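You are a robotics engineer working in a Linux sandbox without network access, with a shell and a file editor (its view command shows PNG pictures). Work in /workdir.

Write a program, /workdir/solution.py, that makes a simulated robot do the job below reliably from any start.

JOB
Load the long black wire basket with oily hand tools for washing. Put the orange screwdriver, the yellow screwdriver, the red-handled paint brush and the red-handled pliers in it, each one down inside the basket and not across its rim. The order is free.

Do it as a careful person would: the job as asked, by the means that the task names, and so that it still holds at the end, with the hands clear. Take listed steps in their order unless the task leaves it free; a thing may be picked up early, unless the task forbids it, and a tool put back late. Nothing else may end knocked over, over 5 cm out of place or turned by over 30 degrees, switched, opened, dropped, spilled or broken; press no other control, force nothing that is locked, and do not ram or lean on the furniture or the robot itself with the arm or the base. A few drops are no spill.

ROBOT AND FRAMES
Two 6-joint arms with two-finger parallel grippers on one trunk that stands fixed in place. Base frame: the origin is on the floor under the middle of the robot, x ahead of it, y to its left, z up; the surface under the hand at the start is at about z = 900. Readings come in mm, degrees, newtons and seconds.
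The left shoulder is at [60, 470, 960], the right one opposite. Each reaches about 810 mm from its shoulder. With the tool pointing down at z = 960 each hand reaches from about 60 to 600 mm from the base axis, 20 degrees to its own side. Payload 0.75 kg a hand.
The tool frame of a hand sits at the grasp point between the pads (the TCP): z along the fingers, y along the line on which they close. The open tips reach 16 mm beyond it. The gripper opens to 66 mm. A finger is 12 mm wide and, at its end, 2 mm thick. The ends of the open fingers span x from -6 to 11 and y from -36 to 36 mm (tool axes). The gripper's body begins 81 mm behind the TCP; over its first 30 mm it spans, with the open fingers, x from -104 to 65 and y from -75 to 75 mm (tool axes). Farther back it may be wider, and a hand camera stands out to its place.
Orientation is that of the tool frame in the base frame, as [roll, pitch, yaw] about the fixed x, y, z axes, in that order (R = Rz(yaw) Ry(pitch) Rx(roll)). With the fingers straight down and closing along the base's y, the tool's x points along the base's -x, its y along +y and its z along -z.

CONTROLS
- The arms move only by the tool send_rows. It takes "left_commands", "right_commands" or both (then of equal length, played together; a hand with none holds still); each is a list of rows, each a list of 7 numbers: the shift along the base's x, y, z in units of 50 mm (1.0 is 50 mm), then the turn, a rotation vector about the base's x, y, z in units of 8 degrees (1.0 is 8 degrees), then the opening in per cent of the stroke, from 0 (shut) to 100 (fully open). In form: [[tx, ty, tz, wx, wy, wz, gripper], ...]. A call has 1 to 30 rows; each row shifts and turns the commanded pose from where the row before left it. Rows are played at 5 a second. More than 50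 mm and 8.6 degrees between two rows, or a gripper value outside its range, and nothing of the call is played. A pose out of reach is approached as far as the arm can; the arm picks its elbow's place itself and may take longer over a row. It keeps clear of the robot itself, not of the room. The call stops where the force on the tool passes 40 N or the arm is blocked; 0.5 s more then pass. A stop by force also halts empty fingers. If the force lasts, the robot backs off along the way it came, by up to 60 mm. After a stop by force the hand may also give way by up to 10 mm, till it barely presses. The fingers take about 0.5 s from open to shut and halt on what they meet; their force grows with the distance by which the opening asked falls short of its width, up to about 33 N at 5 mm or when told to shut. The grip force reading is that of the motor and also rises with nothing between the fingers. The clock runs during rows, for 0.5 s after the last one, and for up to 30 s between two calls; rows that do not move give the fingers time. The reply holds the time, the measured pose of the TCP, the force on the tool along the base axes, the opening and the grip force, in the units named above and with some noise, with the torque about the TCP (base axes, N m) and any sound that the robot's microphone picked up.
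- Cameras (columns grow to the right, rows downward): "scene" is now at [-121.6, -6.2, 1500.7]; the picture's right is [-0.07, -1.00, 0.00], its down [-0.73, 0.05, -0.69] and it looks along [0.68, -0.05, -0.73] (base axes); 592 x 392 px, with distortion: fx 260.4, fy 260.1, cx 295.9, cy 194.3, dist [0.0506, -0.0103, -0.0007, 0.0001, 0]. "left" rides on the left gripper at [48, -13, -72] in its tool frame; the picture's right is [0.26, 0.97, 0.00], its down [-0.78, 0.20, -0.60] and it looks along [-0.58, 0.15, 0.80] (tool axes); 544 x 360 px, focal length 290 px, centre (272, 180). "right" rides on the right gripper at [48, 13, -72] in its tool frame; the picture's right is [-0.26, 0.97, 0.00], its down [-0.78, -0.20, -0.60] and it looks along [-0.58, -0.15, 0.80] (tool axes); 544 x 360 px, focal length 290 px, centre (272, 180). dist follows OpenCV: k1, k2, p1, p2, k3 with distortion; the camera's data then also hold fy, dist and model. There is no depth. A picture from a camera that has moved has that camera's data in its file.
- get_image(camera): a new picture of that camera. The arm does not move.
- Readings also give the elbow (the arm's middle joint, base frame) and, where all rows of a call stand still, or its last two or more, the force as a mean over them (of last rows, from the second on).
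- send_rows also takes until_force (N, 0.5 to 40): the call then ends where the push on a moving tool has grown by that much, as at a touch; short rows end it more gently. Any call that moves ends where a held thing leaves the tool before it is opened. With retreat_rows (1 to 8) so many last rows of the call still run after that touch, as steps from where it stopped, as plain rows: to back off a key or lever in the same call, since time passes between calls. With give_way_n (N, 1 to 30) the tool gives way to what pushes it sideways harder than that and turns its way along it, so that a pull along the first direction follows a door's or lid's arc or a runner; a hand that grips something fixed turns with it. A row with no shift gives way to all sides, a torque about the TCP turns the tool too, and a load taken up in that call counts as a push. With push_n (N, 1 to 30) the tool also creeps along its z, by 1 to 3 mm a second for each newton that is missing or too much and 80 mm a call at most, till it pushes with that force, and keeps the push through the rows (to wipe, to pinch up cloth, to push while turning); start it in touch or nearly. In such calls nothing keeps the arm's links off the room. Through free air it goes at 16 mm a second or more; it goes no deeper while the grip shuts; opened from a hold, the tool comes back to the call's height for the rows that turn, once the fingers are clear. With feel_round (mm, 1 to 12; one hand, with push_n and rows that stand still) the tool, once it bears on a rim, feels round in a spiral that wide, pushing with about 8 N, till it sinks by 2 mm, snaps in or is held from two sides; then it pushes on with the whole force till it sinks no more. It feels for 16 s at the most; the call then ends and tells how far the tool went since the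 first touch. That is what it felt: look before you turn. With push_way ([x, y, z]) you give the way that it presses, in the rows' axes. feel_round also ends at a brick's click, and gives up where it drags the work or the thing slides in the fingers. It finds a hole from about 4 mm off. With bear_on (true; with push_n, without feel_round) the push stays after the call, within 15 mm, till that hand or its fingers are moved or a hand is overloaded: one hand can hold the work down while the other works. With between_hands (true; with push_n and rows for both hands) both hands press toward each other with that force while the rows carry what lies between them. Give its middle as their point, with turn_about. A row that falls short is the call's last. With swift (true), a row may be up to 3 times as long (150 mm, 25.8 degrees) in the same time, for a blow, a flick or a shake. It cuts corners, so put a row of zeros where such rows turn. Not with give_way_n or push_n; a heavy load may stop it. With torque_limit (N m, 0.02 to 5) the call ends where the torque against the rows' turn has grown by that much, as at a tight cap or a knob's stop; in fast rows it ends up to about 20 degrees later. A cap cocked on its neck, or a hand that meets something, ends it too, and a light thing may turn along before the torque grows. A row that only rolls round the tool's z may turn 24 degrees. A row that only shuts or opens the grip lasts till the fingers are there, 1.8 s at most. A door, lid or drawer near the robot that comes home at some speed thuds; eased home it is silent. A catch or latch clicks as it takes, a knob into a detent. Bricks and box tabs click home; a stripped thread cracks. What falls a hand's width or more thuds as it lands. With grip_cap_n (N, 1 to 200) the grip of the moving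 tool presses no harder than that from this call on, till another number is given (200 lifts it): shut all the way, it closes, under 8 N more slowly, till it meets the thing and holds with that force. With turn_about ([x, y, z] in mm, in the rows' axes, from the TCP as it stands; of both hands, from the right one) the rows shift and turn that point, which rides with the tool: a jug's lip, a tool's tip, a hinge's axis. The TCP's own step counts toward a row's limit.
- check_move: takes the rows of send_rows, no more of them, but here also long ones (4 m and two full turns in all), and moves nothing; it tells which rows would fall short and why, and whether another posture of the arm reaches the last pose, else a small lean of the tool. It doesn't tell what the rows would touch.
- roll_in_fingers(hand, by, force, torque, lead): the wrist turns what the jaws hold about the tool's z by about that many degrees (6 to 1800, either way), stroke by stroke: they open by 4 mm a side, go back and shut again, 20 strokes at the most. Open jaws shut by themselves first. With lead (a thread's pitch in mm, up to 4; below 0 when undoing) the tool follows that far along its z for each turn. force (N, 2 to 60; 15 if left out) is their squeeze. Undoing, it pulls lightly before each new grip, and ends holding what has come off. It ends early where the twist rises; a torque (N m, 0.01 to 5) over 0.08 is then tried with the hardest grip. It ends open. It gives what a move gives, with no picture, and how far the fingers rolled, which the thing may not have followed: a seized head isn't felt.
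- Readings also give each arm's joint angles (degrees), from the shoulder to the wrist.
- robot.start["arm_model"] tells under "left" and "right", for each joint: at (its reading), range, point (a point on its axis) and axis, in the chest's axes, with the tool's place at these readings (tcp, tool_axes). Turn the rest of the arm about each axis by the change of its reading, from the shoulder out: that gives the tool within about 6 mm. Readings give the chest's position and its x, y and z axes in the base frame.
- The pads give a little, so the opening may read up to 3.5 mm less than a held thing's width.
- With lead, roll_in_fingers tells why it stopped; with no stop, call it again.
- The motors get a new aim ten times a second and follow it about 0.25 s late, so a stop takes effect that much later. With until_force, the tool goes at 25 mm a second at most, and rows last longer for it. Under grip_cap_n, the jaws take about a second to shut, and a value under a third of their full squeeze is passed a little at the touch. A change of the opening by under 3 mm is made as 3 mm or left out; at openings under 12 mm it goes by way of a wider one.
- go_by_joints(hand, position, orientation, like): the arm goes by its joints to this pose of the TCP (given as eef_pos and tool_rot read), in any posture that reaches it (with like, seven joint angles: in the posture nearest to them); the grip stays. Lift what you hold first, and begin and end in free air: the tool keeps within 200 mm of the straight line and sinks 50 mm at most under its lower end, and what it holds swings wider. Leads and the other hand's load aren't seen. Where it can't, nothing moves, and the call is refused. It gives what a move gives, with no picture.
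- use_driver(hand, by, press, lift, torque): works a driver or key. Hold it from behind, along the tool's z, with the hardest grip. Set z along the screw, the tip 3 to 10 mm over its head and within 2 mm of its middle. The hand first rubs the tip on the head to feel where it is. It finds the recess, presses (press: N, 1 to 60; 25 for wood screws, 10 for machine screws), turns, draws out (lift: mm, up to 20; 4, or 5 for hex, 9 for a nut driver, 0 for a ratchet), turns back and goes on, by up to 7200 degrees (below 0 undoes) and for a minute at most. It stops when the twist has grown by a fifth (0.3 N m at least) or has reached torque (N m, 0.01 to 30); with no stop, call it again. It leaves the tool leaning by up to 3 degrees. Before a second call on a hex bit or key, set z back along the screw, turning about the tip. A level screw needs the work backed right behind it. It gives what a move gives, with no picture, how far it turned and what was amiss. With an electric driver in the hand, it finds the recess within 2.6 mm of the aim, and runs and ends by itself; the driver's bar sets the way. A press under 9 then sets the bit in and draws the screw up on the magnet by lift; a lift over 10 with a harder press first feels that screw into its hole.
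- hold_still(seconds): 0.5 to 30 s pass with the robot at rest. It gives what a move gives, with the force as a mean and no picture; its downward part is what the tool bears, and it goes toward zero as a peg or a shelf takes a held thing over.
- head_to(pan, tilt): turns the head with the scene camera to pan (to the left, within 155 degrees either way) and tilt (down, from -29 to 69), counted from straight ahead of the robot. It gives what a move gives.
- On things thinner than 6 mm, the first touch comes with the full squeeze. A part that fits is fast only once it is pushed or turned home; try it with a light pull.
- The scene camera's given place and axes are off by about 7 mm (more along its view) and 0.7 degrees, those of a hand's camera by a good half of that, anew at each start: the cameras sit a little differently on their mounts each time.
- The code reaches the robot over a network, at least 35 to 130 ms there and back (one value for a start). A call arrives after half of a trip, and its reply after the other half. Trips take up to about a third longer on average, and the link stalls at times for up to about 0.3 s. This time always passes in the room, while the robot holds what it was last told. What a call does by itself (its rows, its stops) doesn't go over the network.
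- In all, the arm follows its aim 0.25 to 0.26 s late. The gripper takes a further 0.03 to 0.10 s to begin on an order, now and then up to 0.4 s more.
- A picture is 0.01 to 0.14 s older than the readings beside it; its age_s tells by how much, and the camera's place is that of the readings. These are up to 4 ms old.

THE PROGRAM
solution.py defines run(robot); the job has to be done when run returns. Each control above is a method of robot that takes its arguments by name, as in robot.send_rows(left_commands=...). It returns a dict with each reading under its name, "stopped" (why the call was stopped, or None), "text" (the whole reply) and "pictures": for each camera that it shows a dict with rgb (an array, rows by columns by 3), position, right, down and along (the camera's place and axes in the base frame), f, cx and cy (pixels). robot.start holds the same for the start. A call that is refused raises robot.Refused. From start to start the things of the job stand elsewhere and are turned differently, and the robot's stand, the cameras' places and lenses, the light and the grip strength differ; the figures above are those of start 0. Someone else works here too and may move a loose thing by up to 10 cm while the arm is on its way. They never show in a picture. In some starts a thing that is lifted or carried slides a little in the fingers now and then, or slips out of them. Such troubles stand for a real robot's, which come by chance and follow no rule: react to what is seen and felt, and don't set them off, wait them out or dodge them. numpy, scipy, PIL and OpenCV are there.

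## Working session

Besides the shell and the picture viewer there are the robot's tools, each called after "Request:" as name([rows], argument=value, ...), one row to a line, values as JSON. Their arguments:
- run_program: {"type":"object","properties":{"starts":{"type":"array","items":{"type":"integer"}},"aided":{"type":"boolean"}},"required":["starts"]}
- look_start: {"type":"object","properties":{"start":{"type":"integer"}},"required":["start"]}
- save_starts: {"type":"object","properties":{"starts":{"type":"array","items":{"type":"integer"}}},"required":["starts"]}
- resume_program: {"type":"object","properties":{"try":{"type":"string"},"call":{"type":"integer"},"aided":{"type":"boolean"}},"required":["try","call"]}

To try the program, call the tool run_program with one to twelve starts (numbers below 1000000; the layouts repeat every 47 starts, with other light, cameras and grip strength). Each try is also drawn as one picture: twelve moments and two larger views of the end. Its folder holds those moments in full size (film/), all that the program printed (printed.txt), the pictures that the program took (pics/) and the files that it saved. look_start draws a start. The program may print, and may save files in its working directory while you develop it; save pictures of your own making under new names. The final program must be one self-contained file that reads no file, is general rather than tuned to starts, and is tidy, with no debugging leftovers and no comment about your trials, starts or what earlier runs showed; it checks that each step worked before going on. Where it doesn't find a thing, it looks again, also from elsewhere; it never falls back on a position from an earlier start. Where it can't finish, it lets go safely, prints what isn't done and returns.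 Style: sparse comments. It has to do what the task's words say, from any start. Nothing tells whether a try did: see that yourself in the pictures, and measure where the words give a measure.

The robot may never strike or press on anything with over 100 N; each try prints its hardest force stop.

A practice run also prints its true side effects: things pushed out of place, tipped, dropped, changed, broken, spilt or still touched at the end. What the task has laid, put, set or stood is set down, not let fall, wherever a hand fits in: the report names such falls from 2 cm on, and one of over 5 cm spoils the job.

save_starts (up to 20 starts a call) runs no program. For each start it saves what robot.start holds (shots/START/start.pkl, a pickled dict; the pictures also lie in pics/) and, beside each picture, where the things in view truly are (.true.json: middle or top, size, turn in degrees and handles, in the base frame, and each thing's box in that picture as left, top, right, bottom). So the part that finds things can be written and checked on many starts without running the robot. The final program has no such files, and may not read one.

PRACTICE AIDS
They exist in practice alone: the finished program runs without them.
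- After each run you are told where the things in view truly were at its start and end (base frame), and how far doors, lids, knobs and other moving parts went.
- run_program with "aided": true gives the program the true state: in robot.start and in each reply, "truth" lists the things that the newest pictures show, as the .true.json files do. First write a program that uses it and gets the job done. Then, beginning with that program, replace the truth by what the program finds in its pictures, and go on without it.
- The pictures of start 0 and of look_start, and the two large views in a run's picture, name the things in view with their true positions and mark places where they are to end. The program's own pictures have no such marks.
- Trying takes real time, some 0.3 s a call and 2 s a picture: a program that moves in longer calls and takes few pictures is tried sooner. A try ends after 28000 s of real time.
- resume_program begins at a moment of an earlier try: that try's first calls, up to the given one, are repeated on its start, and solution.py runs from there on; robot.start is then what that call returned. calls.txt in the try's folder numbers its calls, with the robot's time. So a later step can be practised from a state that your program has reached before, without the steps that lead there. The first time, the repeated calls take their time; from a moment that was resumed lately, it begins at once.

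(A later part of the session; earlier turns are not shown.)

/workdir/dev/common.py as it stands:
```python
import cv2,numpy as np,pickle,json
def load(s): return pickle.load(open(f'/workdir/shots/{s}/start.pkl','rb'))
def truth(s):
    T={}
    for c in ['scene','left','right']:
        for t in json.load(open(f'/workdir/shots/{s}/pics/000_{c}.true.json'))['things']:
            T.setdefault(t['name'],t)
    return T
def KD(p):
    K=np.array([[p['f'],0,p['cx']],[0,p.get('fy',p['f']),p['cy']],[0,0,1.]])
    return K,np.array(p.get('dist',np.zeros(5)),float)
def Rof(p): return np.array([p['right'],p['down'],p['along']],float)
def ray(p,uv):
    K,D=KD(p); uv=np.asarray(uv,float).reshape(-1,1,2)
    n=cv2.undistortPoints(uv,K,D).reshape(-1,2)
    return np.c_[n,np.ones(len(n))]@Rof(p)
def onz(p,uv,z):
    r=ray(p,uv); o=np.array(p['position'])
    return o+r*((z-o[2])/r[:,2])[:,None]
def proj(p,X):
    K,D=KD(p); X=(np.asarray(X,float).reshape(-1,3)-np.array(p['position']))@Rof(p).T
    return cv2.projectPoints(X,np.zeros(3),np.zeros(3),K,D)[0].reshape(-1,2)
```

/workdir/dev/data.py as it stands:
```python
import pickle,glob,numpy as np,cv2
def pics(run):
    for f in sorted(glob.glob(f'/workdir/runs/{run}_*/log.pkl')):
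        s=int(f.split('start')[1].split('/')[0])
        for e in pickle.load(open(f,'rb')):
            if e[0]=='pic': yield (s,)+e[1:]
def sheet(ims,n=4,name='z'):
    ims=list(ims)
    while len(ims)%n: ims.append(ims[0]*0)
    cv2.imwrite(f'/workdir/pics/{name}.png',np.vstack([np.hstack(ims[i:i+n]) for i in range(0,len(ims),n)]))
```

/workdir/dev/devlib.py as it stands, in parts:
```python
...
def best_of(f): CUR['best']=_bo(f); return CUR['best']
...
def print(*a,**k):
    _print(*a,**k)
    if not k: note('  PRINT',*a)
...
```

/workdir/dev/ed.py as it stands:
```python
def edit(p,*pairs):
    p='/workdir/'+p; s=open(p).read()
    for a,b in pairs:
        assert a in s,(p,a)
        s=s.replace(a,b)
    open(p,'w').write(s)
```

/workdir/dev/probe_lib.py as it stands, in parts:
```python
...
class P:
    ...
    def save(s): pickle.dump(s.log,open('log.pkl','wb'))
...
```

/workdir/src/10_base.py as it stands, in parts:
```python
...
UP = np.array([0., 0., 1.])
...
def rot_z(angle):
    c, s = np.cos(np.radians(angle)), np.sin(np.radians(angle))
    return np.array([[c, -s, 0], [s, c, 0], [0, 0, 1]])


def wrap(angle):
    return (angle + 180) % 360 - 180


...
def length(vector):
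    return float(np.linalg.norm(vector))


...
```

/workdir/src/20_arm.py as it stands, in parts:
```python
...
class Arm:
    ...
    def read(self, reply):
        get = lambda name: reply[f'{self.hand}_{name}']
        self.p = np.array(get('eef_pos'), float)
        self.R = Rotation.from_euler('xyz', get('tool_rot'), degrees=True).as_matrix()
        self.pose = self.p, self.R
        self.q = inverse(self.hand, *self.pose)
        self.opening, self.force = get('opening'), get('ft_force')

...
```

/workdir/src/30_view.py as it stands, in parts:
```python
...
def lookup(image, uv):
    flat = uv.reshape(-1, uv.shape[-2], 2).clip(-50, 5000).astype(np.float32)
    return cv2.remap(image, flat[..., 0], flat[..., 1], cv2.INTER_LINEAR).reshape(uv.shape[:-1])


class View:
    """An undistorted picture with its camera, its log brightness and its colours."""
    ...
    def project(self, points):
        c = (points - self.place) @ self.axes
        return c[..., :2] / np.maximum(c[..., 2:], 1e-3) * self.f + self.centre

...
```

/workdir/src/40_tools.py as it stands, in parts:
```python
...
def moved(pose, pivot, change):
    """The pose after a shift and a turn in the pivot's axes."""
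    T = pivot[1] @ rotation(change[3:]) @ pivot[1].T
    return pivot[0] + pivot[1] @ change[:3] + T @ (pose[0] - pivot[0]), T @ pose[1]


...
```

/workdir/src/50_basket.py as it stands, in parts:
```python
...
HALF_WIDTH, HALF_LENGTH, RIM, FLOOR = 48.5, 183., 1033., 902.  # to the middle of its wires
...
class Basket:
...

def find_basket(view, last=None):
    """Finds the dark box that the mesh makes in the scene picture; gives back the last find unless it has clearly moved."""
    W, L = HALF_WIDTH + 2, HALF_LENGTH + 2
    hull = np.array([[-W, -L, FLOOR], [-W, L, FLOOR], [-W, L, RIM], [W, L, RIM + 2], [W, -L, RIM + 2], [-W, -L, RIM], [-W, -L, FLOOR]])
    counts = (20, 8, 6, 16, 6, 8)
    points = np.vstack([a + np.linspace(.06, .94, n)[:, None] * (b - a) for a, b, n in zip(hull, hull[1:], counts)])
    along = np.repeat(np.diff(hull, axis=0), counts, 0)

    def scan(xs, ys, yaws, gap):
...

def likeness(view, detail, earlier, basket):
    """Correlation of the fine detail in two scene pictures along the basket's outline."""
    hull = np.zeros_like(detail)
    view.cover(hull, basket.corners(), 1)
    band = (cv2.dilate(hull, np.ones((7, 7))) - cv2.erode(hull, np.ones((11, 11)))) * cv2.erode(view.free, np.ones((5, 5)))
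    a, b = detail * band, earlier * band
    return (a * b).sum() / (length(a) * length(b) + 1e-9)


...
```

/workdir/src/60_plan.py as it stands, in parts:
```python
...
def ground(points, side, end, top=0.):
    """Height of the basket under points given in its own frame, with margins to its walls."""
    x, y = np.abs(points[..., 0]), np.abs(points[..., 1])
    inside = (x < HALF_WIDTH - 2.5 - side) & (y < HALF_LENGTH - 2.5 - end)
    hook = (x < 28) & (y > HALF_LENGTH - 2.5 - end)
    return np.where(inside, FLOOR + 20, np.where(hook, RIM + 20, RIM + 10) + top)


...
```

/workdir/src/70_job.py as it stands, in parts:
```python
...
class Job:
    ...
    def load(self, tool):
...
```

View /workdir/pics/z.png

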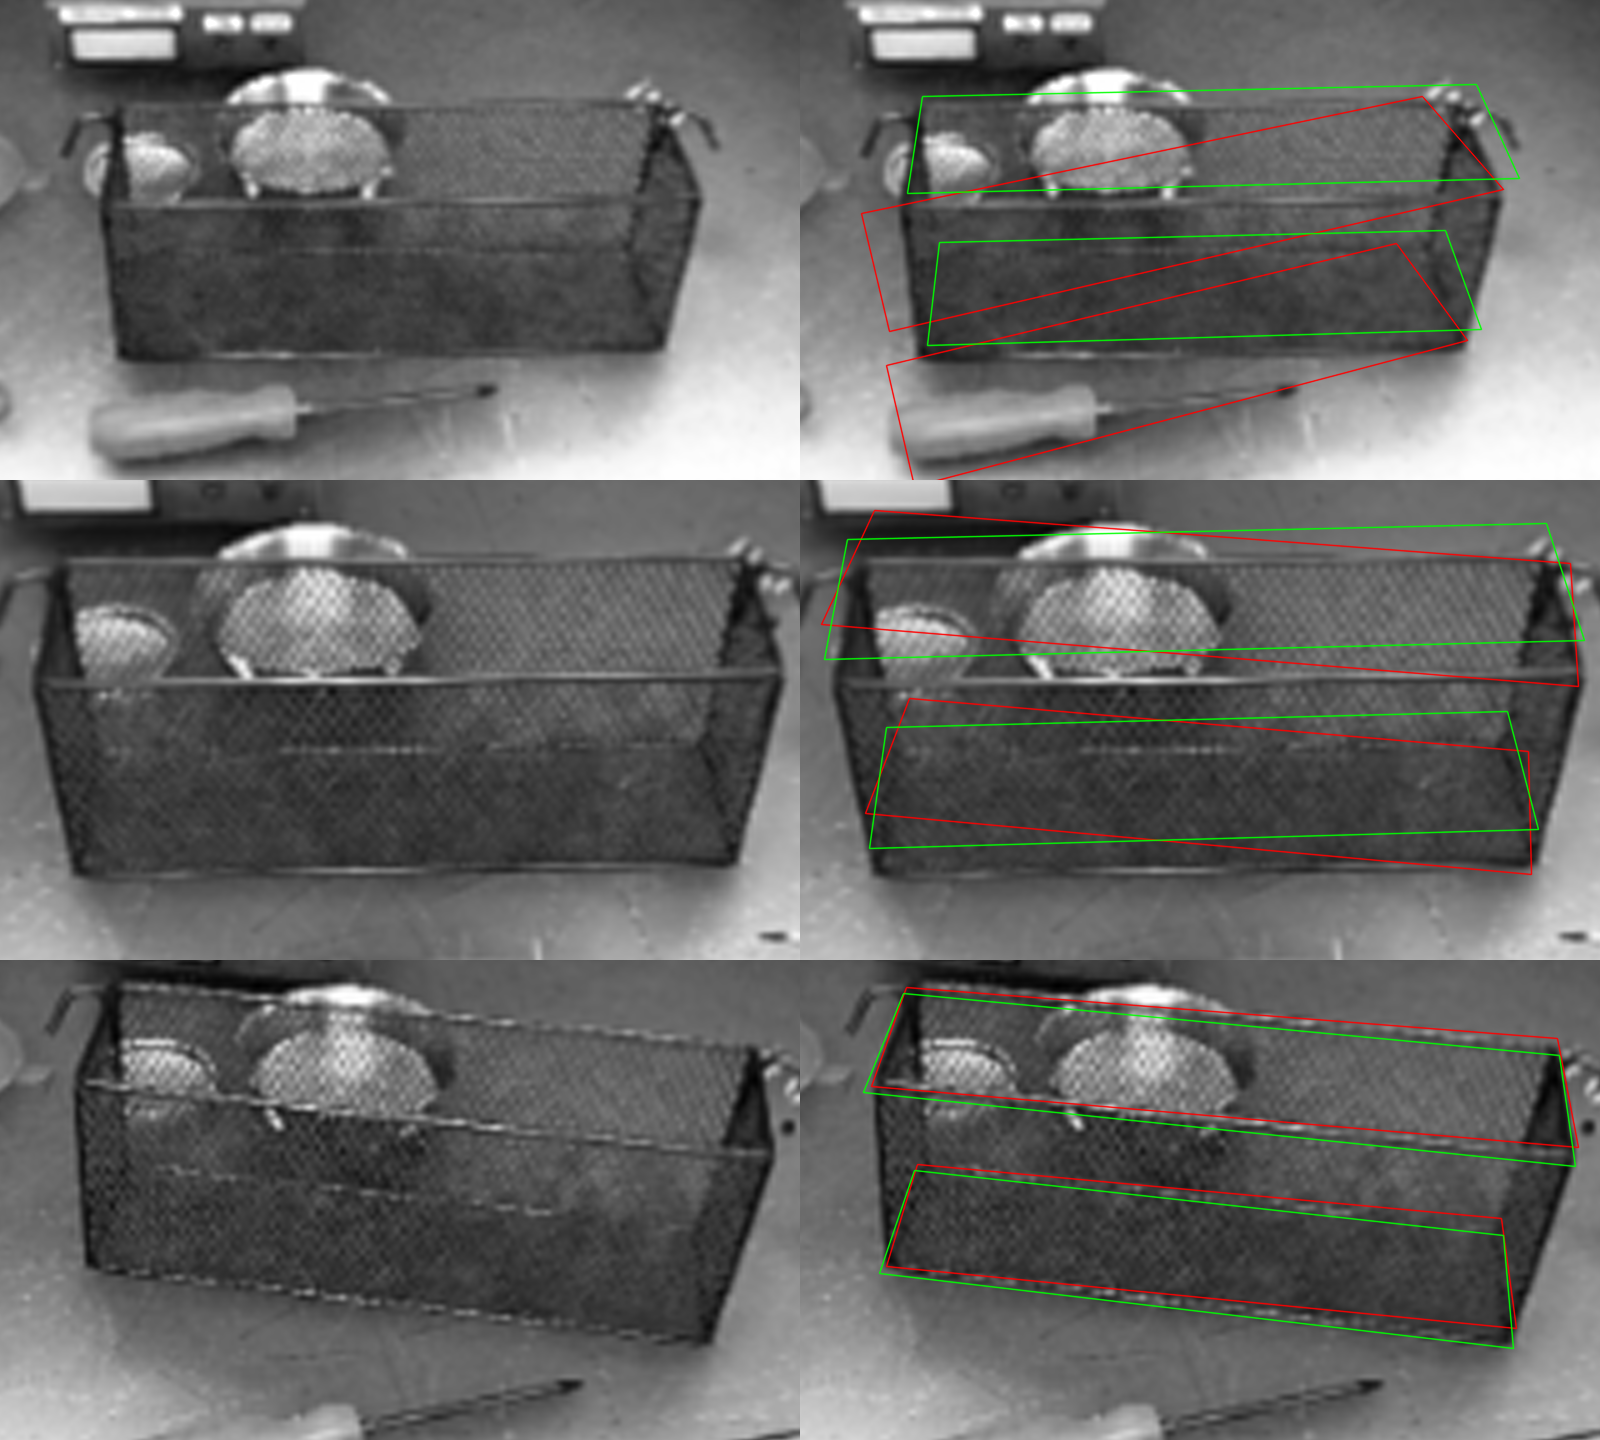

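Request:
save_starts(starts=[94,95,96,97,98,99,100,101,102,103,104,105,106,107,108,109,110,111,112,118])

```text
shots/94: start.pkl, pics/000_scene.true.json, pics/000_right.true.json, pics/000_left.true.json
shots/95: start.pkl, pics/000_scene.true.json, pics/000_right.true.json, pics/000_left.true.json
shots/96: start.pkl, pics/000_scene.true.json, pics/000_right.true.json, pics/000_left.true.json
shots/97: start.pkl, pics/000_scene.true.json, pics/000_right.true.json, pics/000_left.true.json
shots/98: start.pkl, pics/000_scene.true.json, pics/000_right.true.json, pics/000_left.true.json
shots/99: start.pkl, pics/000_scene.true.json, pics/000_right.true.json, pics/000_left.true.json
shots/100: start.pkl, pics/000_scene.true.json, pics/000_right.true.json, pics/000_left.true.json
shots/101: start.pkl, pics/000_scene.true.json, pics/000_right.true.json, pics/000_left.true.json
shots/102: start.pkl, pics/000_scene.true.json, pics/000_right.true.json, pics/000_left.true.json
shots/103: start.pkl, pics/000_scene.true.json, pics/000_right.true.json, pics/000_left.true.json
shots/104: start.pkl, pics/000_scene.true.json, pics/000_right.true.json, pics/000_left.true.json
shots/105: start.pkl, pics/000_scene.true.json, pics/000_right.true.json, pics/000_left.true.json
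shots/106: start.pkl, pics/000_scene.true.json, pics/000_right.true.json, pics/000_left.true.json
shots/107: start.pkl, pics/000_scene.true.json, pics/000_right.true.json, pics/000_left.true.json
shots/108: start.pkl, pics/000_scene.true.json, pics/000_right.true.json, pics/000_left.true.json
shots/109: start.pkl, pics/000_scene.true.json, pics/000_right.true.json, pics/000_left.true.json
shots/110: start.pkl, pics/000_scene.true.json, pics/000_right.true.json, pics/000_left.true.json
shots/111: start.pkl, pics/000_scene.true.json, pics/000_right.true.json, pics/000_left.true.json
shots/112: start.pkl, pics/000_scene.true.json, pics/000_right.true.json, pics/000_left.true.json
shots/118: start.pkl, pics/000_scene.true.json, pics/000_right.true.json, pics/000_left.true.json
```

Request:
save_starts(starts=[141,142,143,144,145,146,147,148,149,150,151,152,154,155,156,157,158,159,160,161])

```text
shots/141: start.pkl, pics/000_scene.true.json, pics/000_right.true.json, pics/000_left.true.json
shots/142: start.pkl, pics/000_scene.true.json, pics/000_right.true.json, pics/000_left.true.json
shots/143: start.pkl, pics/000_scene.true.json, pics/000_right.true.json, pics/000_left.true.json
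shots/144: start.pkl, pics/000_scene.true.json, pics/000_right.true.json, pics/000_left.true.json
shots/145: start.pkl, pics/000_scene.true.json, pics/000_right.true.json, pics/000_left.true.json
shots/146: start.pkl, pics/000_scene.true.json, pics/000_right.true.json, pics/000_left.true.json
shots/147: start.pkl, pics/000_scene.true.json, pics/000_right.true.json, pics/000_left.true.json
shots/148: start.pkl, pics/000_scene.true.json, pics/000_right.true.json, pics/000_left.true.json
shots/149: start.pkl, pics/000_scene.true.json, pics/000_right.true.json, pics/000_left.true.json
shots/150: start.pkl, pics/000_scene.true.json, pics/000_right.true.json, pics/000_left.true.json
shots/151: start.pkl, pics/000_scene.true.json, pics/000_right.true.json, pics/000_left.true.json
shots/152: start.pkl, pics/000_scene.true.json, pics/000_right.true.json, pics/000_left.true.json
shots/154: start.pkl, pics/000_scene.true.json, pics/000_right.true.json, pics/000_left.true.json
shots/155: start.pkl, pics/000_scene.true.json, pics/000_right.true.json, pics/000_left.true.json
shots/156: start.pkl, pics/000_scene.true.json, pics/000_right.true.json, pics/000_left.true.json
shots/157: start.pkl, pics/000_scene.true.json, pics/000_right.true.json, pics/000_left.true.json
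shots/158: start.pkl, pics/000_scene.true.json, pics/000_right.true.json, pics/000_left.true.json
shots/159: start.pkl, pics/000_scene.true.json, pics/000_right.true.json, pics/000_left.true.json
shots/160: start.pkl, pics/000_scene.true.json, pics/000_right.true.json, pics/000_left.true.json
shots/161: start.pkl, pics/000_scene.true.json, pics/000_right.true.json, pics/000_left.true.json
```

Request:
save_starts(starts=[162,163,164,165,166,167,168,169,170,171,172,173,174,175,176,188,189,190,191,192])

```text
shots/162: start.pkl, pics/000_scene.true.json, pics/000_right.true.json, pics/000_left.true.json
shots/163: start.pkl, pics/000_scene.true.json, pics/000_right.true.json, pics/000_left.true.json
shots/164: start.pkl, pics/000_scene.true.json, pics/000_right.true.json, pics/000_left.true.json
shots/165: start.pkl, pics/000_scene.true.json, pics/000_right.true.json, pics/000_left.true.json
shots/166: start.pkl, pics/000_scene.true.json, pics/000_right.true.json, pics/000_left.true.json
shots/167: start.pkl, pics/000_scene.true.json, pics/000_right.true.json, pics/000_left.true.json
shots/168: start.pkl, pics/000_scene.true.json, pics/000_right.true.json, pics/000_left.true.json
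shots/169: start.pkl, pics/000_scene.true.json, pics/000_right.true.json, pics/000_left.true.json
shots/170: start.pkl, pics/000_scene.true.json, pics/000_right.true.json, pics/000_left.true.json
shots/171: start.pkl, pics/000_scene.true.json, pics/000_right.true.json, pics/000_left.true.json
shots/172: start.pkl, pics/000_scene.true.json, pics/000_right.true.json, pics/000_left.true.json
shots/173: start.pkl, pics/000_scene.true.json, pics/000_right.true.json, pics/000_left.true.json
shots/174: start.pkl, pics/000_scene.true.json, pics/000_right.true.json, pics/000_left.true.json
shots/175: start.pkl, pics/000_scene.true.json, pics/000_right.true.json, pics/000_left.true.json
shots/176: start.pkl, pics/000_scene.true.json, pics/000_right.true.json, pics/000_left.true.json
shots/188: start.pkl, pics/000_scene.true.json, pics/000_right.true.json, pics/000_left.true.json
shots/189: start.pkl, pics/000_scene.true.json, pics/000_right.true.json, pics/000_left.true.json
shots/190: start.pkl, pics/000_scene.true.json, pics/000_right.true.json, pics/000_left.true.json
shots/191: start.pkl, pics/000_scene.true.json, pics/000_right.true.json, pics/000_left.true.json
shots/192: start.pkl, pics/000_scene.true.json, pics/000_right.true.json, pics/000_left.true.json
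```

Request:
save_starts(starts=[193,194,195,196,197,198,199,200,201,202,203,204,205,206,207,208,209,210,211,212])

```text
shots/193: start.pkl, pics/000_scene.true.json, pics/000_right.true.json, pics/000_left.true.json
shots/194: start.pkl, pics/000_scene.true.json, pics/000_right.true.json, pics/000_left.true.json
shots/195: start.pkl, pics/000_scene.true.json, pics/000_right.true.json, pics/000_left.true.json
shots/196: start.pkl, pics/000_scene.true.json, pics/000_right.true.json, pics/000_left.true.json
shots/197: start.pkl, pics/000_scene.true.json, pics/000_right.true.json, pics/000_left.true.json
shots/198: start.pkl, pics/000_scene.true.json, pics/000_right.true.json, pics/000_left.true.json
shots/199: start.pkl, pics/000_scene.true.json, pics/000_right.true.json, pics/000_left.true.json
shots/200: start.pkl, pics/000_scene.true.json, pics/000_right.true.json, pics/000_left.true.json
shots/201: start.pkl, pics/000_scene.true.json, pics/000_right.true.json, pics/000_left.true.json
shots/202: start.pkl, pics/000_scene.true.json, pics/000_right.true.json, pics/000_left.true.json
shots/203: start.pkl, pics/000_scene.true.json, pics/000_right.true.json, pics/000_left.true.json
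shots/204: start.pkl, pics/000_scene.true.json, pics/000_right.true.json, pics/000_left.true.json
shots/205: start.pkl, pics/000_scene.true.json, pics/000_right.true.json, pics/000_left.true.json
shots/206: start.pkl, pics/000_scene.true.json, pics/000_right.true.json, pics/000_left.true.json
shots/207: start.pkl, pics/000_scene.true.json, pics/000_right.true.json, pics/000_left.true.json
shots/208: start.pkl, pics/000_scene.true.json, pics/000_right.true.json, pics/000_left.true.json
shots/209: start.pkl, pics/000_scene.true.json, pics/000_right.true.json, pics/000_left.true.json
shots/210: start.pkl, pics/000_scene.true.json, pics/000_right.true.json, pics/000_left.true.json
shots/211: start.pkl, pics/000_scene.true.json, pics/000_right.true.json, pics/000_left.true.json
shots/212: start.pkl, pics/000_scene.true.json, pics/000_right.true.json, pics/000_left.true.json
```

Request:
save_starts(starts=[213,214,215,216,217,218,219,220,221,222,223,235,236,237,238,239,240,241,242,243])

```text
shots/213: start.pkl, pics/000_scene.true.json, pics/000_right.true.json, pics/000_left.true.json
shots/214: start.pkl, pics/000_scene.true.json, pics/000_right.true.json, pics/000_left.true.json
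shots/215: start.pkl, pics/000_scene.true.json, pics/000_right.true.json, pics/000_left.true.json
shots/216: start.pkl, pics/000_scene.true.json, pics/000_right.true.json, pics/000_left.true.json
shots/217: start.pkl, pics/000_scene.true.json, pics/000_right.true.json, pics/000_left.true.json
shots/218: start.pkl, pics/000_scene.true.json, pics/000_right.true.json, pics/000_left.true.json
shots/219: start.pkl, pics/000_scene.true.json, pics/000_right.true.json, pics/000_left.true.json
shots/220: start.pkl, pics/000_scene.true.json, pics/000_right.true.json, pics/000_left.true.json
shots/221: start.pkl, pics/000_scene.true.json, pics/000_right.true.json, pics/000_left.true.json
shots/222: start.pkl, pics/000_scene.true.json, pics/000_right.true.json, pics/000_left.true.json
shots/223: start.pkl, pics/000_scene.true.json, pics/000_right.true.json, pics/000_left.true.json
shots/235: start.pkl, pics/000_scene.true.json, pics/000_right.true.json, pics/000_left.true.json
shots/236: start.pkl, pics/000_scene.true.json, pics/000_right.true.json, pics/000_left.true.json
shots/237: start.pkl, pics/000_scene.true.json, pics/000_right.true.json, pics/000_left.true.json
shots/238: start.pkl, pics/000_scene.true.json, pics/000_right.true.json, pics/000_left.true.json
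shots/239: start.pkl, pics/000_scene.true.json, pics/000_right.true.json, pics/000_left.true.json
shots/240: start.pkl, pics/000_scene.true.json, pics/000_right.true.json, pics/000_left.true.json
shots/241: start.pkl, pics/000_scene.true.json, pics/000_right.true.json, pics/000_left.true.json
shots/242: start.pkl, pics/000_scene.true.json, pics/000_right.true.json, pics/000_left.true.json
shots/243: start.pkl, pics/000_scene.true.json, pics/000_right.true.json, pics/000_left.true.json
```

```bash
cd /workdir; python3 - <<'E'
import sys,os; sys.path.insert(0,'dev')
import common
S=sorted(map(int,os.listdir('shots')))
from collections import defaultdict
L=defaultdict(list)
for s in S:
    T=common.truth(s); b=T.get('mesh basket')
    L[s%47].append((s,None if b is None else [int(x) for x in (b.get('centre') or b.get('top'))[:2]]+[round(b['yaw'])]))
for k in sorted(L): print(k,L[k])
E
```

```text
0 [(0, [445, -80, -90]), (94, [445, -80, -90]), (141, [445, -80, -90]), (188, [445, -80, -90]), (235, [445, -80, -90])]
1 [(1, [454, -58, -94]), (95, [454, -58, -94]), (142, [454, -58, -94]), (189, [454, -58, -94]), (236, [454, -58, -94])]
2 [(2, [495, 70, -90]), (96, [495, 70, -90]), (143, [495, 70, -90]), (190, [495, 70, -90]), (237, [495, 70, -90])]
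3 [(3, [429, -108, 92]), (97, [429, -108, 92]), (144, [429, -108, 92]), (191, [429, -108, 92]), (238, [429, -108, 92])]
4 [(4, [429, -78, 89]), (98, None), (145, None), (192, [429, -78, 89]), (239, None)]
5 [(5, None), (99, [444, -85, -91]), (146, [444, -85, -91]), (193, [444, -85, -91]), (240, [444, -85, -91])]
6 [(6, None), (100, [495, -80, -90]), (147, [495, -80, -90]), (194, [495, -80, -90]), (241, None)]
7 [(7, [428, -118, 95]), (101, [428, -118, 95]), (148, [428, -118, 95]), (195, [428, -118, 95]), (242, [428, -118, 95])]
8 [(8, [477, -52, -89]), (102, None), (149, [477, -52, -89]), (196, None), (243, None)]
9 [(9, [445, -130, -90]), (103, [445, -130, -90]), (150, [445, -130, -90]), (197, [445, -130, -90])]
10 [(10, [495, -30, -90]), (104, [495, -30, -90]), (151, [495, -30, -90]), (198, [495, -30, -90])]
11 [(11, [445, -80, -90]), (105, None), (152, [445, -80, -90]), (199, [445, -80, -90])]
12 [(12, None), (106, None), (200, None)]
13 [(13, [495, -80, -90]), (107, None), (154, [495, -80, -90]), (201, [495, -80, -90])]
14 [(14, [495, -80, -90]), (108, [495, -80, -90]), (155, [495, -80, -90]), (202, [495, -80, -90])]
15 [(15, [495, -30, -90]), (109, [495, -30, -90]), (156, [495, -30, -90]), (203, [495, -30, -90])]
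16 [(16, [445, -80, -90]), (110, [445, -80, -90]), (157, [445, -80, -90]), (204, None)]
17 [(17, [421, -62, -91]), (111, [421, -62, -91]), (158, [421, -62, -91]), (205, [421, -62, -91])]
18 [(18, [545, 20, -90]), (112, None), (159, [545, 20, -90]), (206, [545, 20, -90])]
19 [(19, [475, -124, 86]), (160, [475, -124, 86]), (207, [475, -124, 86])]
20 [(20, [445, -130, -90]), (161, [445, -130, -90]), (208, [445, -130, -90])]
21 [(21, None), (162, [445, -80, -90]), (209, [445, -80, -90])]
22 [(22, [445, -80, -90]), (163, None), (210, None)]
23 [(23, [445, -130, -90]), (164, [445, -130, -90]), (211, [445, -130, -90])]
24 [(24, [495, -30, -90]), (118, [495, -30, -90]), (165, [495, -30, -90]), (212, [495, -30, -90])]
25 [(25, [453, 33, -88]), (166, None), (213, [453, 33, -88])]
26 [(26, [436, -129, -90]), (167, [436, -129, -90]), (214, [436, -129, -90])]
27 [(27, [472, -46, -89]), (168, None), (215, [472, -46, -89])]
28 [(28, [463, -176, -92]), (169, [463, -176, -92]), (216, [463, -176, -92])]
29 [(29, None), (170, [445, -30, -90]), (217, None)]
30 [(30, [442, -92, 92]), (171, [442, -92, 92]), (218, [442, -92, 92])]
31 [(31, [495, -80, -90]), (172, [495, -80, -90]), (219, [495, -80, -90])]
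32 [(32, [445, -80, -90]), (173, [445, -80, -90]), (220, [445, -80, -90])]
33 [(33, [425, -12, -89]), (174, [425, -12, -89]), (221, None)]
34 [(34, [445, -130, -90]), (175, [445, -130, -90]), (222, [445, -130, -90])]
35 [(35, [434, -109, -90]), (176, [434, -109, -90]), (223, [434, -109, -90])]
```

```bash
cd /workdir && cat > dev/bdata.py <<'E'
exec(open('/workdir/dev/lib.py').read())
import os
S=sorted(map(int,os.listdir('/workdir/shots')))
BT={}
for s in S:
    b=common.truth(s).get('mesh basket')
    if b: BT[s%47]=np.array([*(b.get('centre') or b.get('top'))[:2],wrap(2*(b['yaw']+90))/2])
BT[12]=np.array([445,-30,0.])
def scene_cases():
    for s in S: yield 'shot%d'%s,View(common.load(s)['pictures']['scene']),BT[s%47]
    for f in sorted(glob.glob('/workdir/runs/0[23][0-9]_*/log.pkl')):
        run=f.split('/')[-2]; s=int(run.split('start')[1])
        if int(run[:3])<25 or s in S or run[:3]=='030': continue
        S.append(s)
        e=next(e for e in pickle.load(open(f,'rb')) if isinstance(e,dict) and e['kind']=='scene')
        v=View(e['pic']); v.free=e['free'].astype(np.float32); yield run,v,BT[s%47]
if __name__=='__main__':
    C=[]
    for n,v,t in scene_cases():
        d={k:x for k,x in v.__dict__.items() if k!='hsv'}; C.append((n,d,t))
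    pickle.dump(C,open('/workdir/dev/bcases.pkl','wb')); print(len(C))
E
python3 dev/bdata.py; cat > dev/t_bask.py <<'E'
exec(open('/workdir/dev/lib.py').read())
def cases():
    for n,d,t in pickle.load(open('/workdir/dev/bcases.pkl','rb')):
        v=object.__new__(View); v.__dict__.update(d); yield n,v,t
if __name__=='__main__':
  E=[]
  for n,v,t in cases():
    t0=time.time(); b=find_basket(v); e=np.r_[b.centre[:2],b.yaw]-t; E.append([*e,b.score])
    if abs(e[2])>3 or np.hypot(*e[:2])>25 or b.score<.48: print(n,e,'%.2f'%b.score,flush=True)
  E=np.array(E); print(len(E),np.median(E,0),np.percentile(abs(E),90,0),time.time()-t0)
E
python3 dev/t_bask.py
```

```text
176
shot7 [29.  -4.5 -2. ] 0.55
shot11 [-8.5 -2.   1.2] 0.45
shot17 [ -4.5 -11.5   1.3] 0.46
shot25 [-19.5   7.    0.2] 0.48
shot96 [-12.    1.5   0. ] 0.46
shot97 [25.5 -1.5 -0.5] 0.61
shot99 [ -5.5 -10.    3.2] 0.46
shot105 [-16.  -16.5   1.2] 0.43
shot107 [-61.   19.   15.8] 0.38
shot112 [10.5 -1.5  0.9] 0.45
shot118 [-4.  -0.5 -9.4] 0.42
shot141 [-4.   8.5 -0.8] 0.46
shot143 [-17. -10.   0.] 0.42
shot145 [-7.  11.5  0.1] 0.45
shot154 [-4. -1.  0.] 0.42
shot155 [-13.   -6.    3.1] 0.44
shot157 [-1.5  4.5 -1.5] 0.44
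shot164 [-28.5  -6.    1.1] 0.49
shot170 [31.   1.5  0.8] 0.61
shot171 [-22.5   6.5   0.7] 0.45
shot172 [-9.  -7.5 -0.8] 0.47
shot174 [31.   6.5  0.4] 0.64
shot175 [19.   2.  -2.5] 0.40
shot196 [-8.   0.   0.4] 0.45
shot219 [-21.5  20.5   2.9] 0.42
shot222 [-9.5 -0.5  1.5] 0.44
shot237 [-4.   3.5 -0.9] 0.44
shot240 [-22.5   8.5   2. ] 0.43
025_start53 [-1.  -3.5  0.3] 0.45
028_start66 [ 2.5 11.5 -0.8] 0.44
028_start67 [-18.    2.5   2.1] 0.43
032_start153 [-14.5  -4.5  -0.5] 0.46
176 [3.5 0.  0.1 0.6] [19.8 12.2  1.6  0.7] 1.3733255863189697
```

```bash
cd /workdir && cat > dev/t_bprof.py <<'E'
exec(open('/workdir/dev/t_bask.py').read().split("if __name__")[0])
# rectified faces for many lightings
ims=[]
pick=['shot107','shot118','shot175','shot219','shot105','shot143','shot154','shot240','shot155','shot99','shot0','shot170','shot174','shot7','shot97','shot164','shot1','shot2','shot3','shot4']
C={n:(v,t) for n,v,t in cases()}
for n in pick:
    v,t=C[n]; c=v.project(np.array([t[0],t[1],965.])); sc=length(np.array([t[0],t[1],965.])-v.place)/v.f
    k=sc*.8
    M=np.array([[k,0,200-k*c[0]],[0,k,120-k*c[1]]])
    im=cv2.warpAffine((np.exp(v.light)-25).astype(np.float32),M,(400,240),flags=cv2.INTER_CUBIC)
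    im=np.repeat((im*1.3).clip(0,255).astype(np.uint8)[...,None],3,2); cv2.putText(im,n,(4,232),0,.5,(0,255,255),1); ims.append(im)
sheet(ims,4)
E
python3 dev/t_bprof.py
```

```text
(no output)
```

View /workdir/pics/z.png

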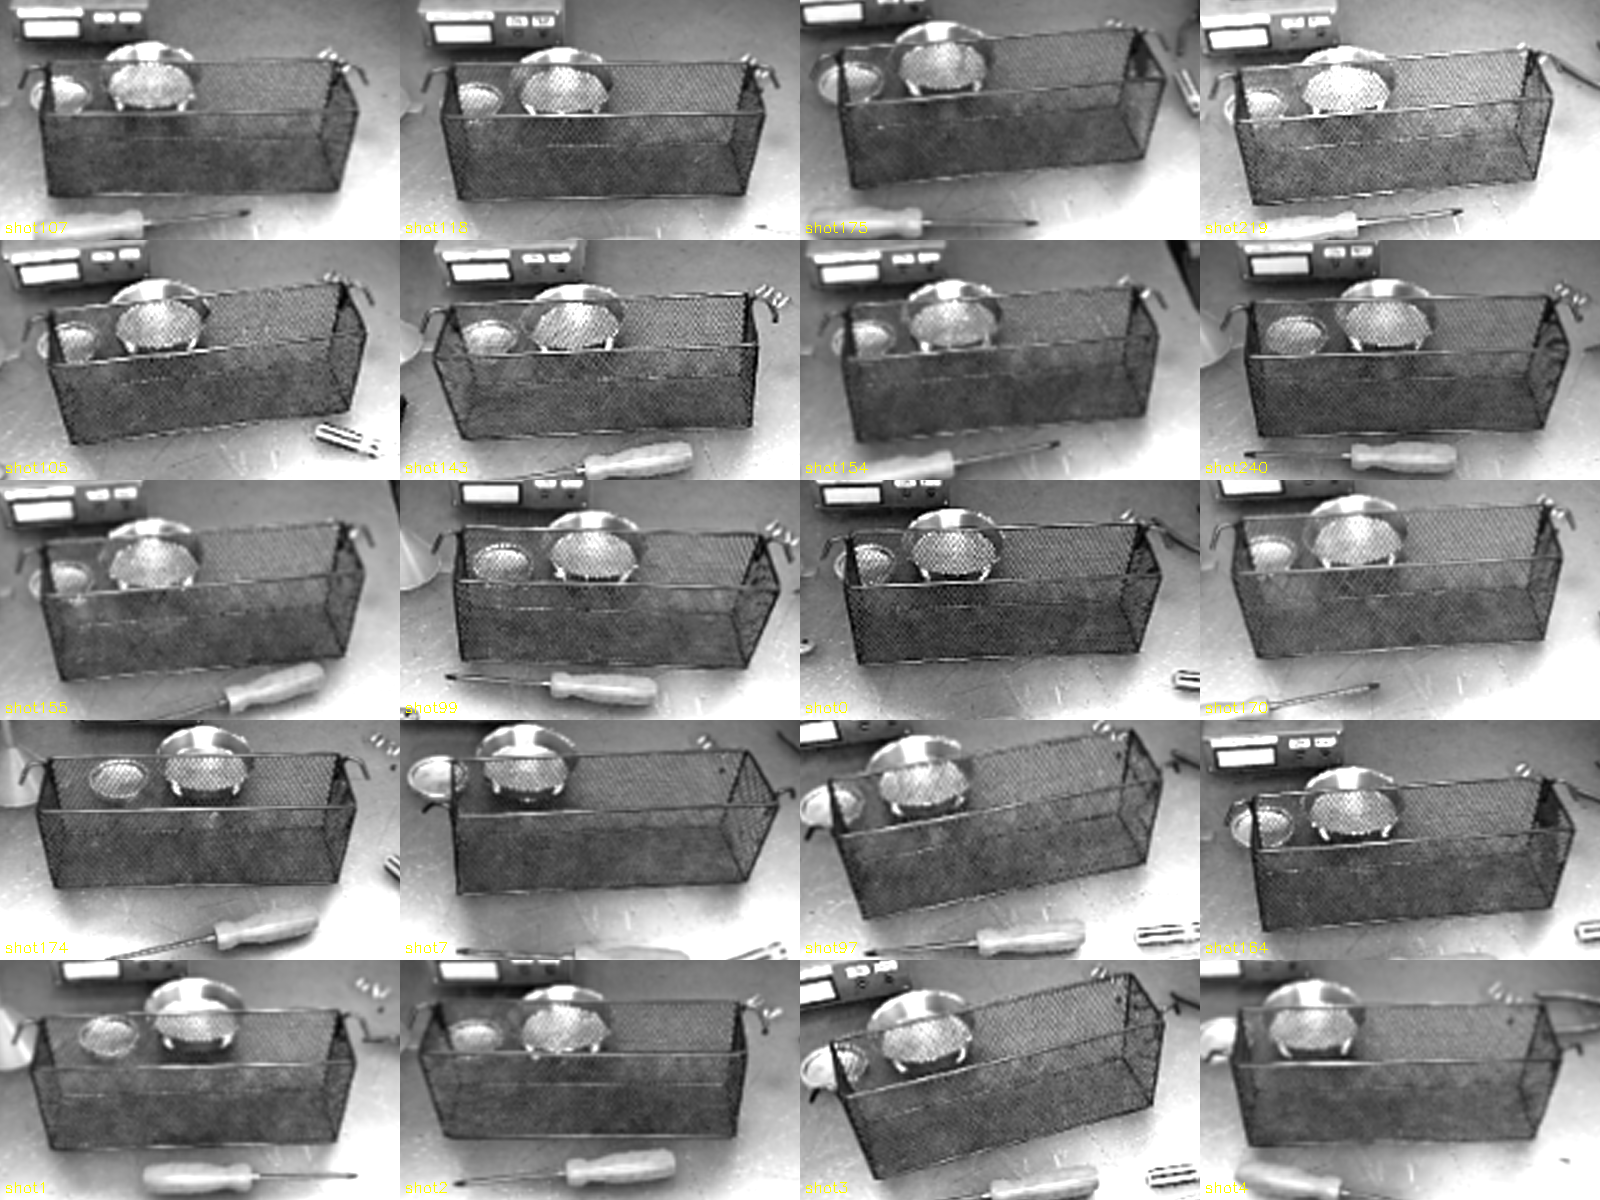

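```bash
cd /workdir && cat > dev/t_bask2.py <<'E'
exec(open('/workdir/dev/t_bask.py').read().split("if __name__")[0])
def make(W=HALF_WIDTH+2,L=HALF_LENGTH+2,F=FLOOR,R=RIM):
    hull = np.array([[-W, -L, F], [-W, L, F], [-W, L, R], [W, L, R + 2], [W, -L, R + 2], [-W, -L, R], [-W, -L, F]])
    counts = (20, 8, 6, 16, 6, 8)
    points = np.vstack([a + np.linspace(.06, .94, n)[:, None] * (b - a) for a, b, n in zip(hull, hull[1:], counts)])
    return points,np.repeat(np.diff(hull, axis=0), counts, 0),np.cumsum((0,)+counts)
def steps(view,light,centres,yaw,gap,M):
    points,along,_=M
    X = centres[:,None] + points @ rot_z(yaw).T
    uv = view.project(X)
    out = (view.project(X + .01 * along @ rot_z(yaw).T) - uv)[..., ::-1] * [1, -1]
    out *= gap / np.linalg.norm(out, axis=-1, keepdims=True)
    step = np.clip(lookup(light, uv + out) - lookup(light, uv - .7 * out), -.3, .45)
    return (step * (lookup(view.free, uv + out) > .99)) / .45
def refine(v,c,yaw,M):
    sight=(c+965*UP-v.place); sight/=length(sight)
    for step,gap,ds in ((4,2.5,(-30,-15,0,15,30)),(2,2,(-8,0,8)),(1,1.5,(-4,0,4))):
        light=cv2.GaussianBlur(v.light,(0,0),gap/2); near=np.arange(-3,4)*step
        C=np.array([c+[a,b,0]+sight*d for a in near for b in near for d in ds]); best=(-1,)
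        for y in yaw+near*.35:
            s=steps(v,light,C,y,gap,M); i=s.mean(1).argmax()
            if s[i].mean()>best[0]: best=(s[i].mean(),C[i],y,s[i])
        _,c,yaw,_=best
    return best
if __name__=='__main__':
  M=make(); E=[]
  for n,v,t in cases():
    b=(-1,)
    for dx,dy in itertools.product((-15,0,15),(-10,10)):
        b=max(b,refine(v,np.array([t[0]+dx,t[1]+dy,0]),t[2],M),key=lambda x:x[0])
    E.append([*(b[1][:2]-t[:2]),b[1][2],b[2]-t[2],b[0]*100]+[b[3][i:j].mean()*100 for i,j in zip(M[2],M[2][1:])])
    if n in ('shot107','shot118','shot175','shot219','shot174','shot170'): print(n,np.array(E[-1]))
  E=np.array(E); np.save('/workdir/dev/bE.npy',E)
  for q in (0,5,50,95,100): print(q,np.percentile(E,q,0))
  print(np.corrcoef(E[:,0],E[:,2])[0,1], E[:,:4].std(0))
E
time python3 dev/t_bask2.py
```

```text
shot107 [  5.1   6.6 -20.1  -1.   63.9  48.8  99.5  90.8  23.6  99.7 100. ]
shot118 [  0.5  -2.7 -22.5  -1.   65.6  43.9 100.   96.8  34.6  97.4 100. ]
shot170 [ 24.8   1.3   4.7   0.7  63.2  40.7 100.   96.7  28.9  98.4 100. ]
shot174 [ 28.1   6.1   2.8   0.   64.3  51.1 100.   96.9  19.7  99.1 100. ]
shot175 [ 4.3  4.5 17.7 -0.3 65.5 54.  97.8 87.7 31.7 92.9 92.6]
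shot219 [ 12.7   8.2 -24.7   1.   67.6  42.4 100.   99.5  42.6 100.  100. ]
0 [-14.9 -20.4 -29.2  -2.8  56.2  28.   85.3  83.3  10.8  74.4  91.7]
5 [ -4.7 -11.8 -16.   -1.4  62.6  39.3  97.5  88.2  18.5  89.5  97.9]
50 [  7.    0.4  -2.7   0.   68.1  56.7 100.   96.9  31.   99.1 100. ]
95 [ 20.6  11.3   7.4   1.7  75.4  69.3 100.  100.   48.2 100.  100. ]
100 [ 28.1  21.2  17.7   2.8  81.   76.5 100.  100.   59.4 100.  100. ]
-0.11837779158383706 [7.8 7.2 8.  1. ]
real	1m5.148s
user	0m58.332s
sys	0m6.537s
```

```bash
cd /workdir && python3 - <<'E'
import glob,re,numpy as np
n=0
for f in sorted(glob.glob('/workdir/runs/0[23][0-9]_*/notes.txt')):
    if int(f.split('/')[-2][:3])<25: continue
    Ls=open(f).read().split('\n'); W=[]
    for a,b in zip(Ls,Ls[1:]):
        if 'fit_to_basket' in a and 'inspect' in b:
            w=np.array(re.findall(r'\[(.*?)\]',a)[1].split(),float); W.append(w)
    if not W: continue
    n+=1
    ok=[int((w[:4]>30).sum()>=3) for w in W]
    if not all(ok): print(f.split('/')[-2],''.join(map(str,ok)),[w[:4].round().astype(int).tolist() for w,o in zip(W,ok) if not o][:3])
print(n)
E
```

```text
029_start77 1111010 [[0, 0, 49, 10], [49, 30, 0, 61]]
029_start82 1111100001111111 [[0, 0, 0, 0], [0, 0, 0, 0], [0, 0, 0, 0]]
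031_start118 1011111 [[61, 0, 0, 33]]
032_start103 1110111 [[215, 223, 0, 0]]
032_start107 000000001111111111111111111 [[14, 30, 19, 12], [34, 59, 0, 0], [6, 18, 24, 0]]
68
```

```bash
cd /workdir && python3 - <<'E'
import sys
sys.path.insert(0,'/workdir/dev')
from ed import edit
s=open('/workdir/src/50_basket.py').read()
a=s.index("def find_basket("); b=s.index("def likeness(")
new='''def outline_fits(view, middle, shifts, yaws, gap):
    """For each yaw, the place near the middle where the basket's outline best parts dark mesh from lighter ground.
    The shifts are along x, along y and up the line of sight."""
    W, L = HALF_WIDTH + 2, HALF_LENGTH + 2
    hull = np.array([[-W, -L, FLOOR], [-W, L, FLOOR], [-W, L, RIM], [W, L, RIM + 2], [W, -L, RIM + 2], [-W, -L, RIM], [-W, -L, FLOOR]])
    counts = (20, 8, 6, 16, 6, 8)
    points = np.vstack([a + np.linspace(.06, .94, n)[:, None] * (b - a) for a, b, n in zip(hull, hull[1:], counts)])
    along = np.repeat(np.diff(hull, axis=0), counts, 0)
    sight = view.place - middle - UP * (FLOOR + RIM) / 2
    centres = middle + np.array(list(itertools.product(*shifts))) @ [[1, 0, 0], [0, 1, 0], sight / sight[2]]
    light = cv2.GaussianBlur(view.light, (0, 0), gap / 2)
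    for yaw in yaws:
        X = centres[:, None] + points @ rot_z(yaw).T
        uv = view.project(X)
        out = (view.project(X + .01 * along @ rot_z(yaw).T) - uv)[..., ::-1] * [1, -1]
        out *= gap / np.linalg.norm(out, axis=-1, keepdims=True)
        step = np.clip(lookup(light, uv + out) - lookup(light, uv - .7 * out), -.3, .45)
        score = (step * (lookup(view.free, uv + out) > .99)).mean(1) / .45
        yield Basket(centres[score.argmax()], yaw, score.max())


def find_basket(view, last=None):
    """Finds the basket in the scene picture; gives back the last find unless it has clearly moved.
    At the first find its height is left free, and shows the camera's error."""
    middle, span, heights = (np.array([500, -40, 0]), (220, 300), np.array([-1, 0, 1])) if last is None else (last.centre, (130, 130), np.zeros(1))
    near = np.arange(-3, 4)

    def refined(basket):
        for step, gap in ((4., 2.5), (2., 2.), (1., 1.5)):
            basket = best_of(outline_fits(view, basket.centre, (near * step, near * step, heights * 2.5 * step), basket.yaw + near * step / 3, gap))
        return basket

    rough = outline_fits(view, middle, (*(np.arange(-s, s, 11.) for s in span), 17 * heights), np.arange(-32, 33, 4.), 3.5)
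    best = best_of(map(refined, sorted(rough, key=lambda basket: -basket.score)[:4]))
    if last is not None:
        stayed = best_of(outline_fits(view, last.centre, (near * .7, near * .7, [0]), [last.yaw], 1.5))
        if stayed.score > .75 * best.score or best.score < .3:
            return last
    return best


'''
open('/workdir/src/50_basket.py','w').write(s[:a]+new+s[b:])
E
cat > dev/t_bask3.py <<'E'
exec(open('/workdir/dev/t_bask.py').read().split("if __name__")[0])
E=[]
for k,(n,v,t) in enumerate(cases()):
    if k%2!=int(sys.argv[1]): continue
    t0=time.time(); b=find_basket(v); dt=time.time()-t0; e=np.r_[b.centre[:2],b.yaw]-t; E.append([*e,b.centre[2],100*b.score])
    if abs(e[2])>2.6 or np.hypot(*e[:2])>25 or b.score<.6: print(n,np.array(E[-1]),flush=True)
E=np.array(E); print(len(E),np.median(E,0),np.percentile(abs(E),90,0),E.min(0),dt)
E
(python3 dev/t_bask3.py 0 > /tmp/a.txt & python3 dev/t_bask3.py 1 > /tmp/b.txt; wait); cat /tmp/a.txt /tmp/b.txt
```

```text
shot2 [15.3 14.7  2.3  2.5 56.2]
shot170 [25.1  1.5  0.7  4.5 63.3]
shot174 [28.4  6.   0.   2.5 64.2]
026_start56 [22.2 18.6  0.7 -7.5 67.8]
88 [ 6.3  1.4  0.3 -2.5 67.6] [18.  11.5  1.4 14.5 73.6] [-12.7 -12.9  -2.3 -24.5  56.2] 1.8450539112091064
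shot188 [24.7  5.7  1.  -2.5 69.4]
shot241 [-1.9 -2.4  3.   5.  69.2]
88 [ 7.5 -1.2  0.  -2.5 68.7] [16.4 11.3  1.3 15.2 74.1] [-15.1 -19.9  -2.  -29.5  61.3] 2.387641191482544
```

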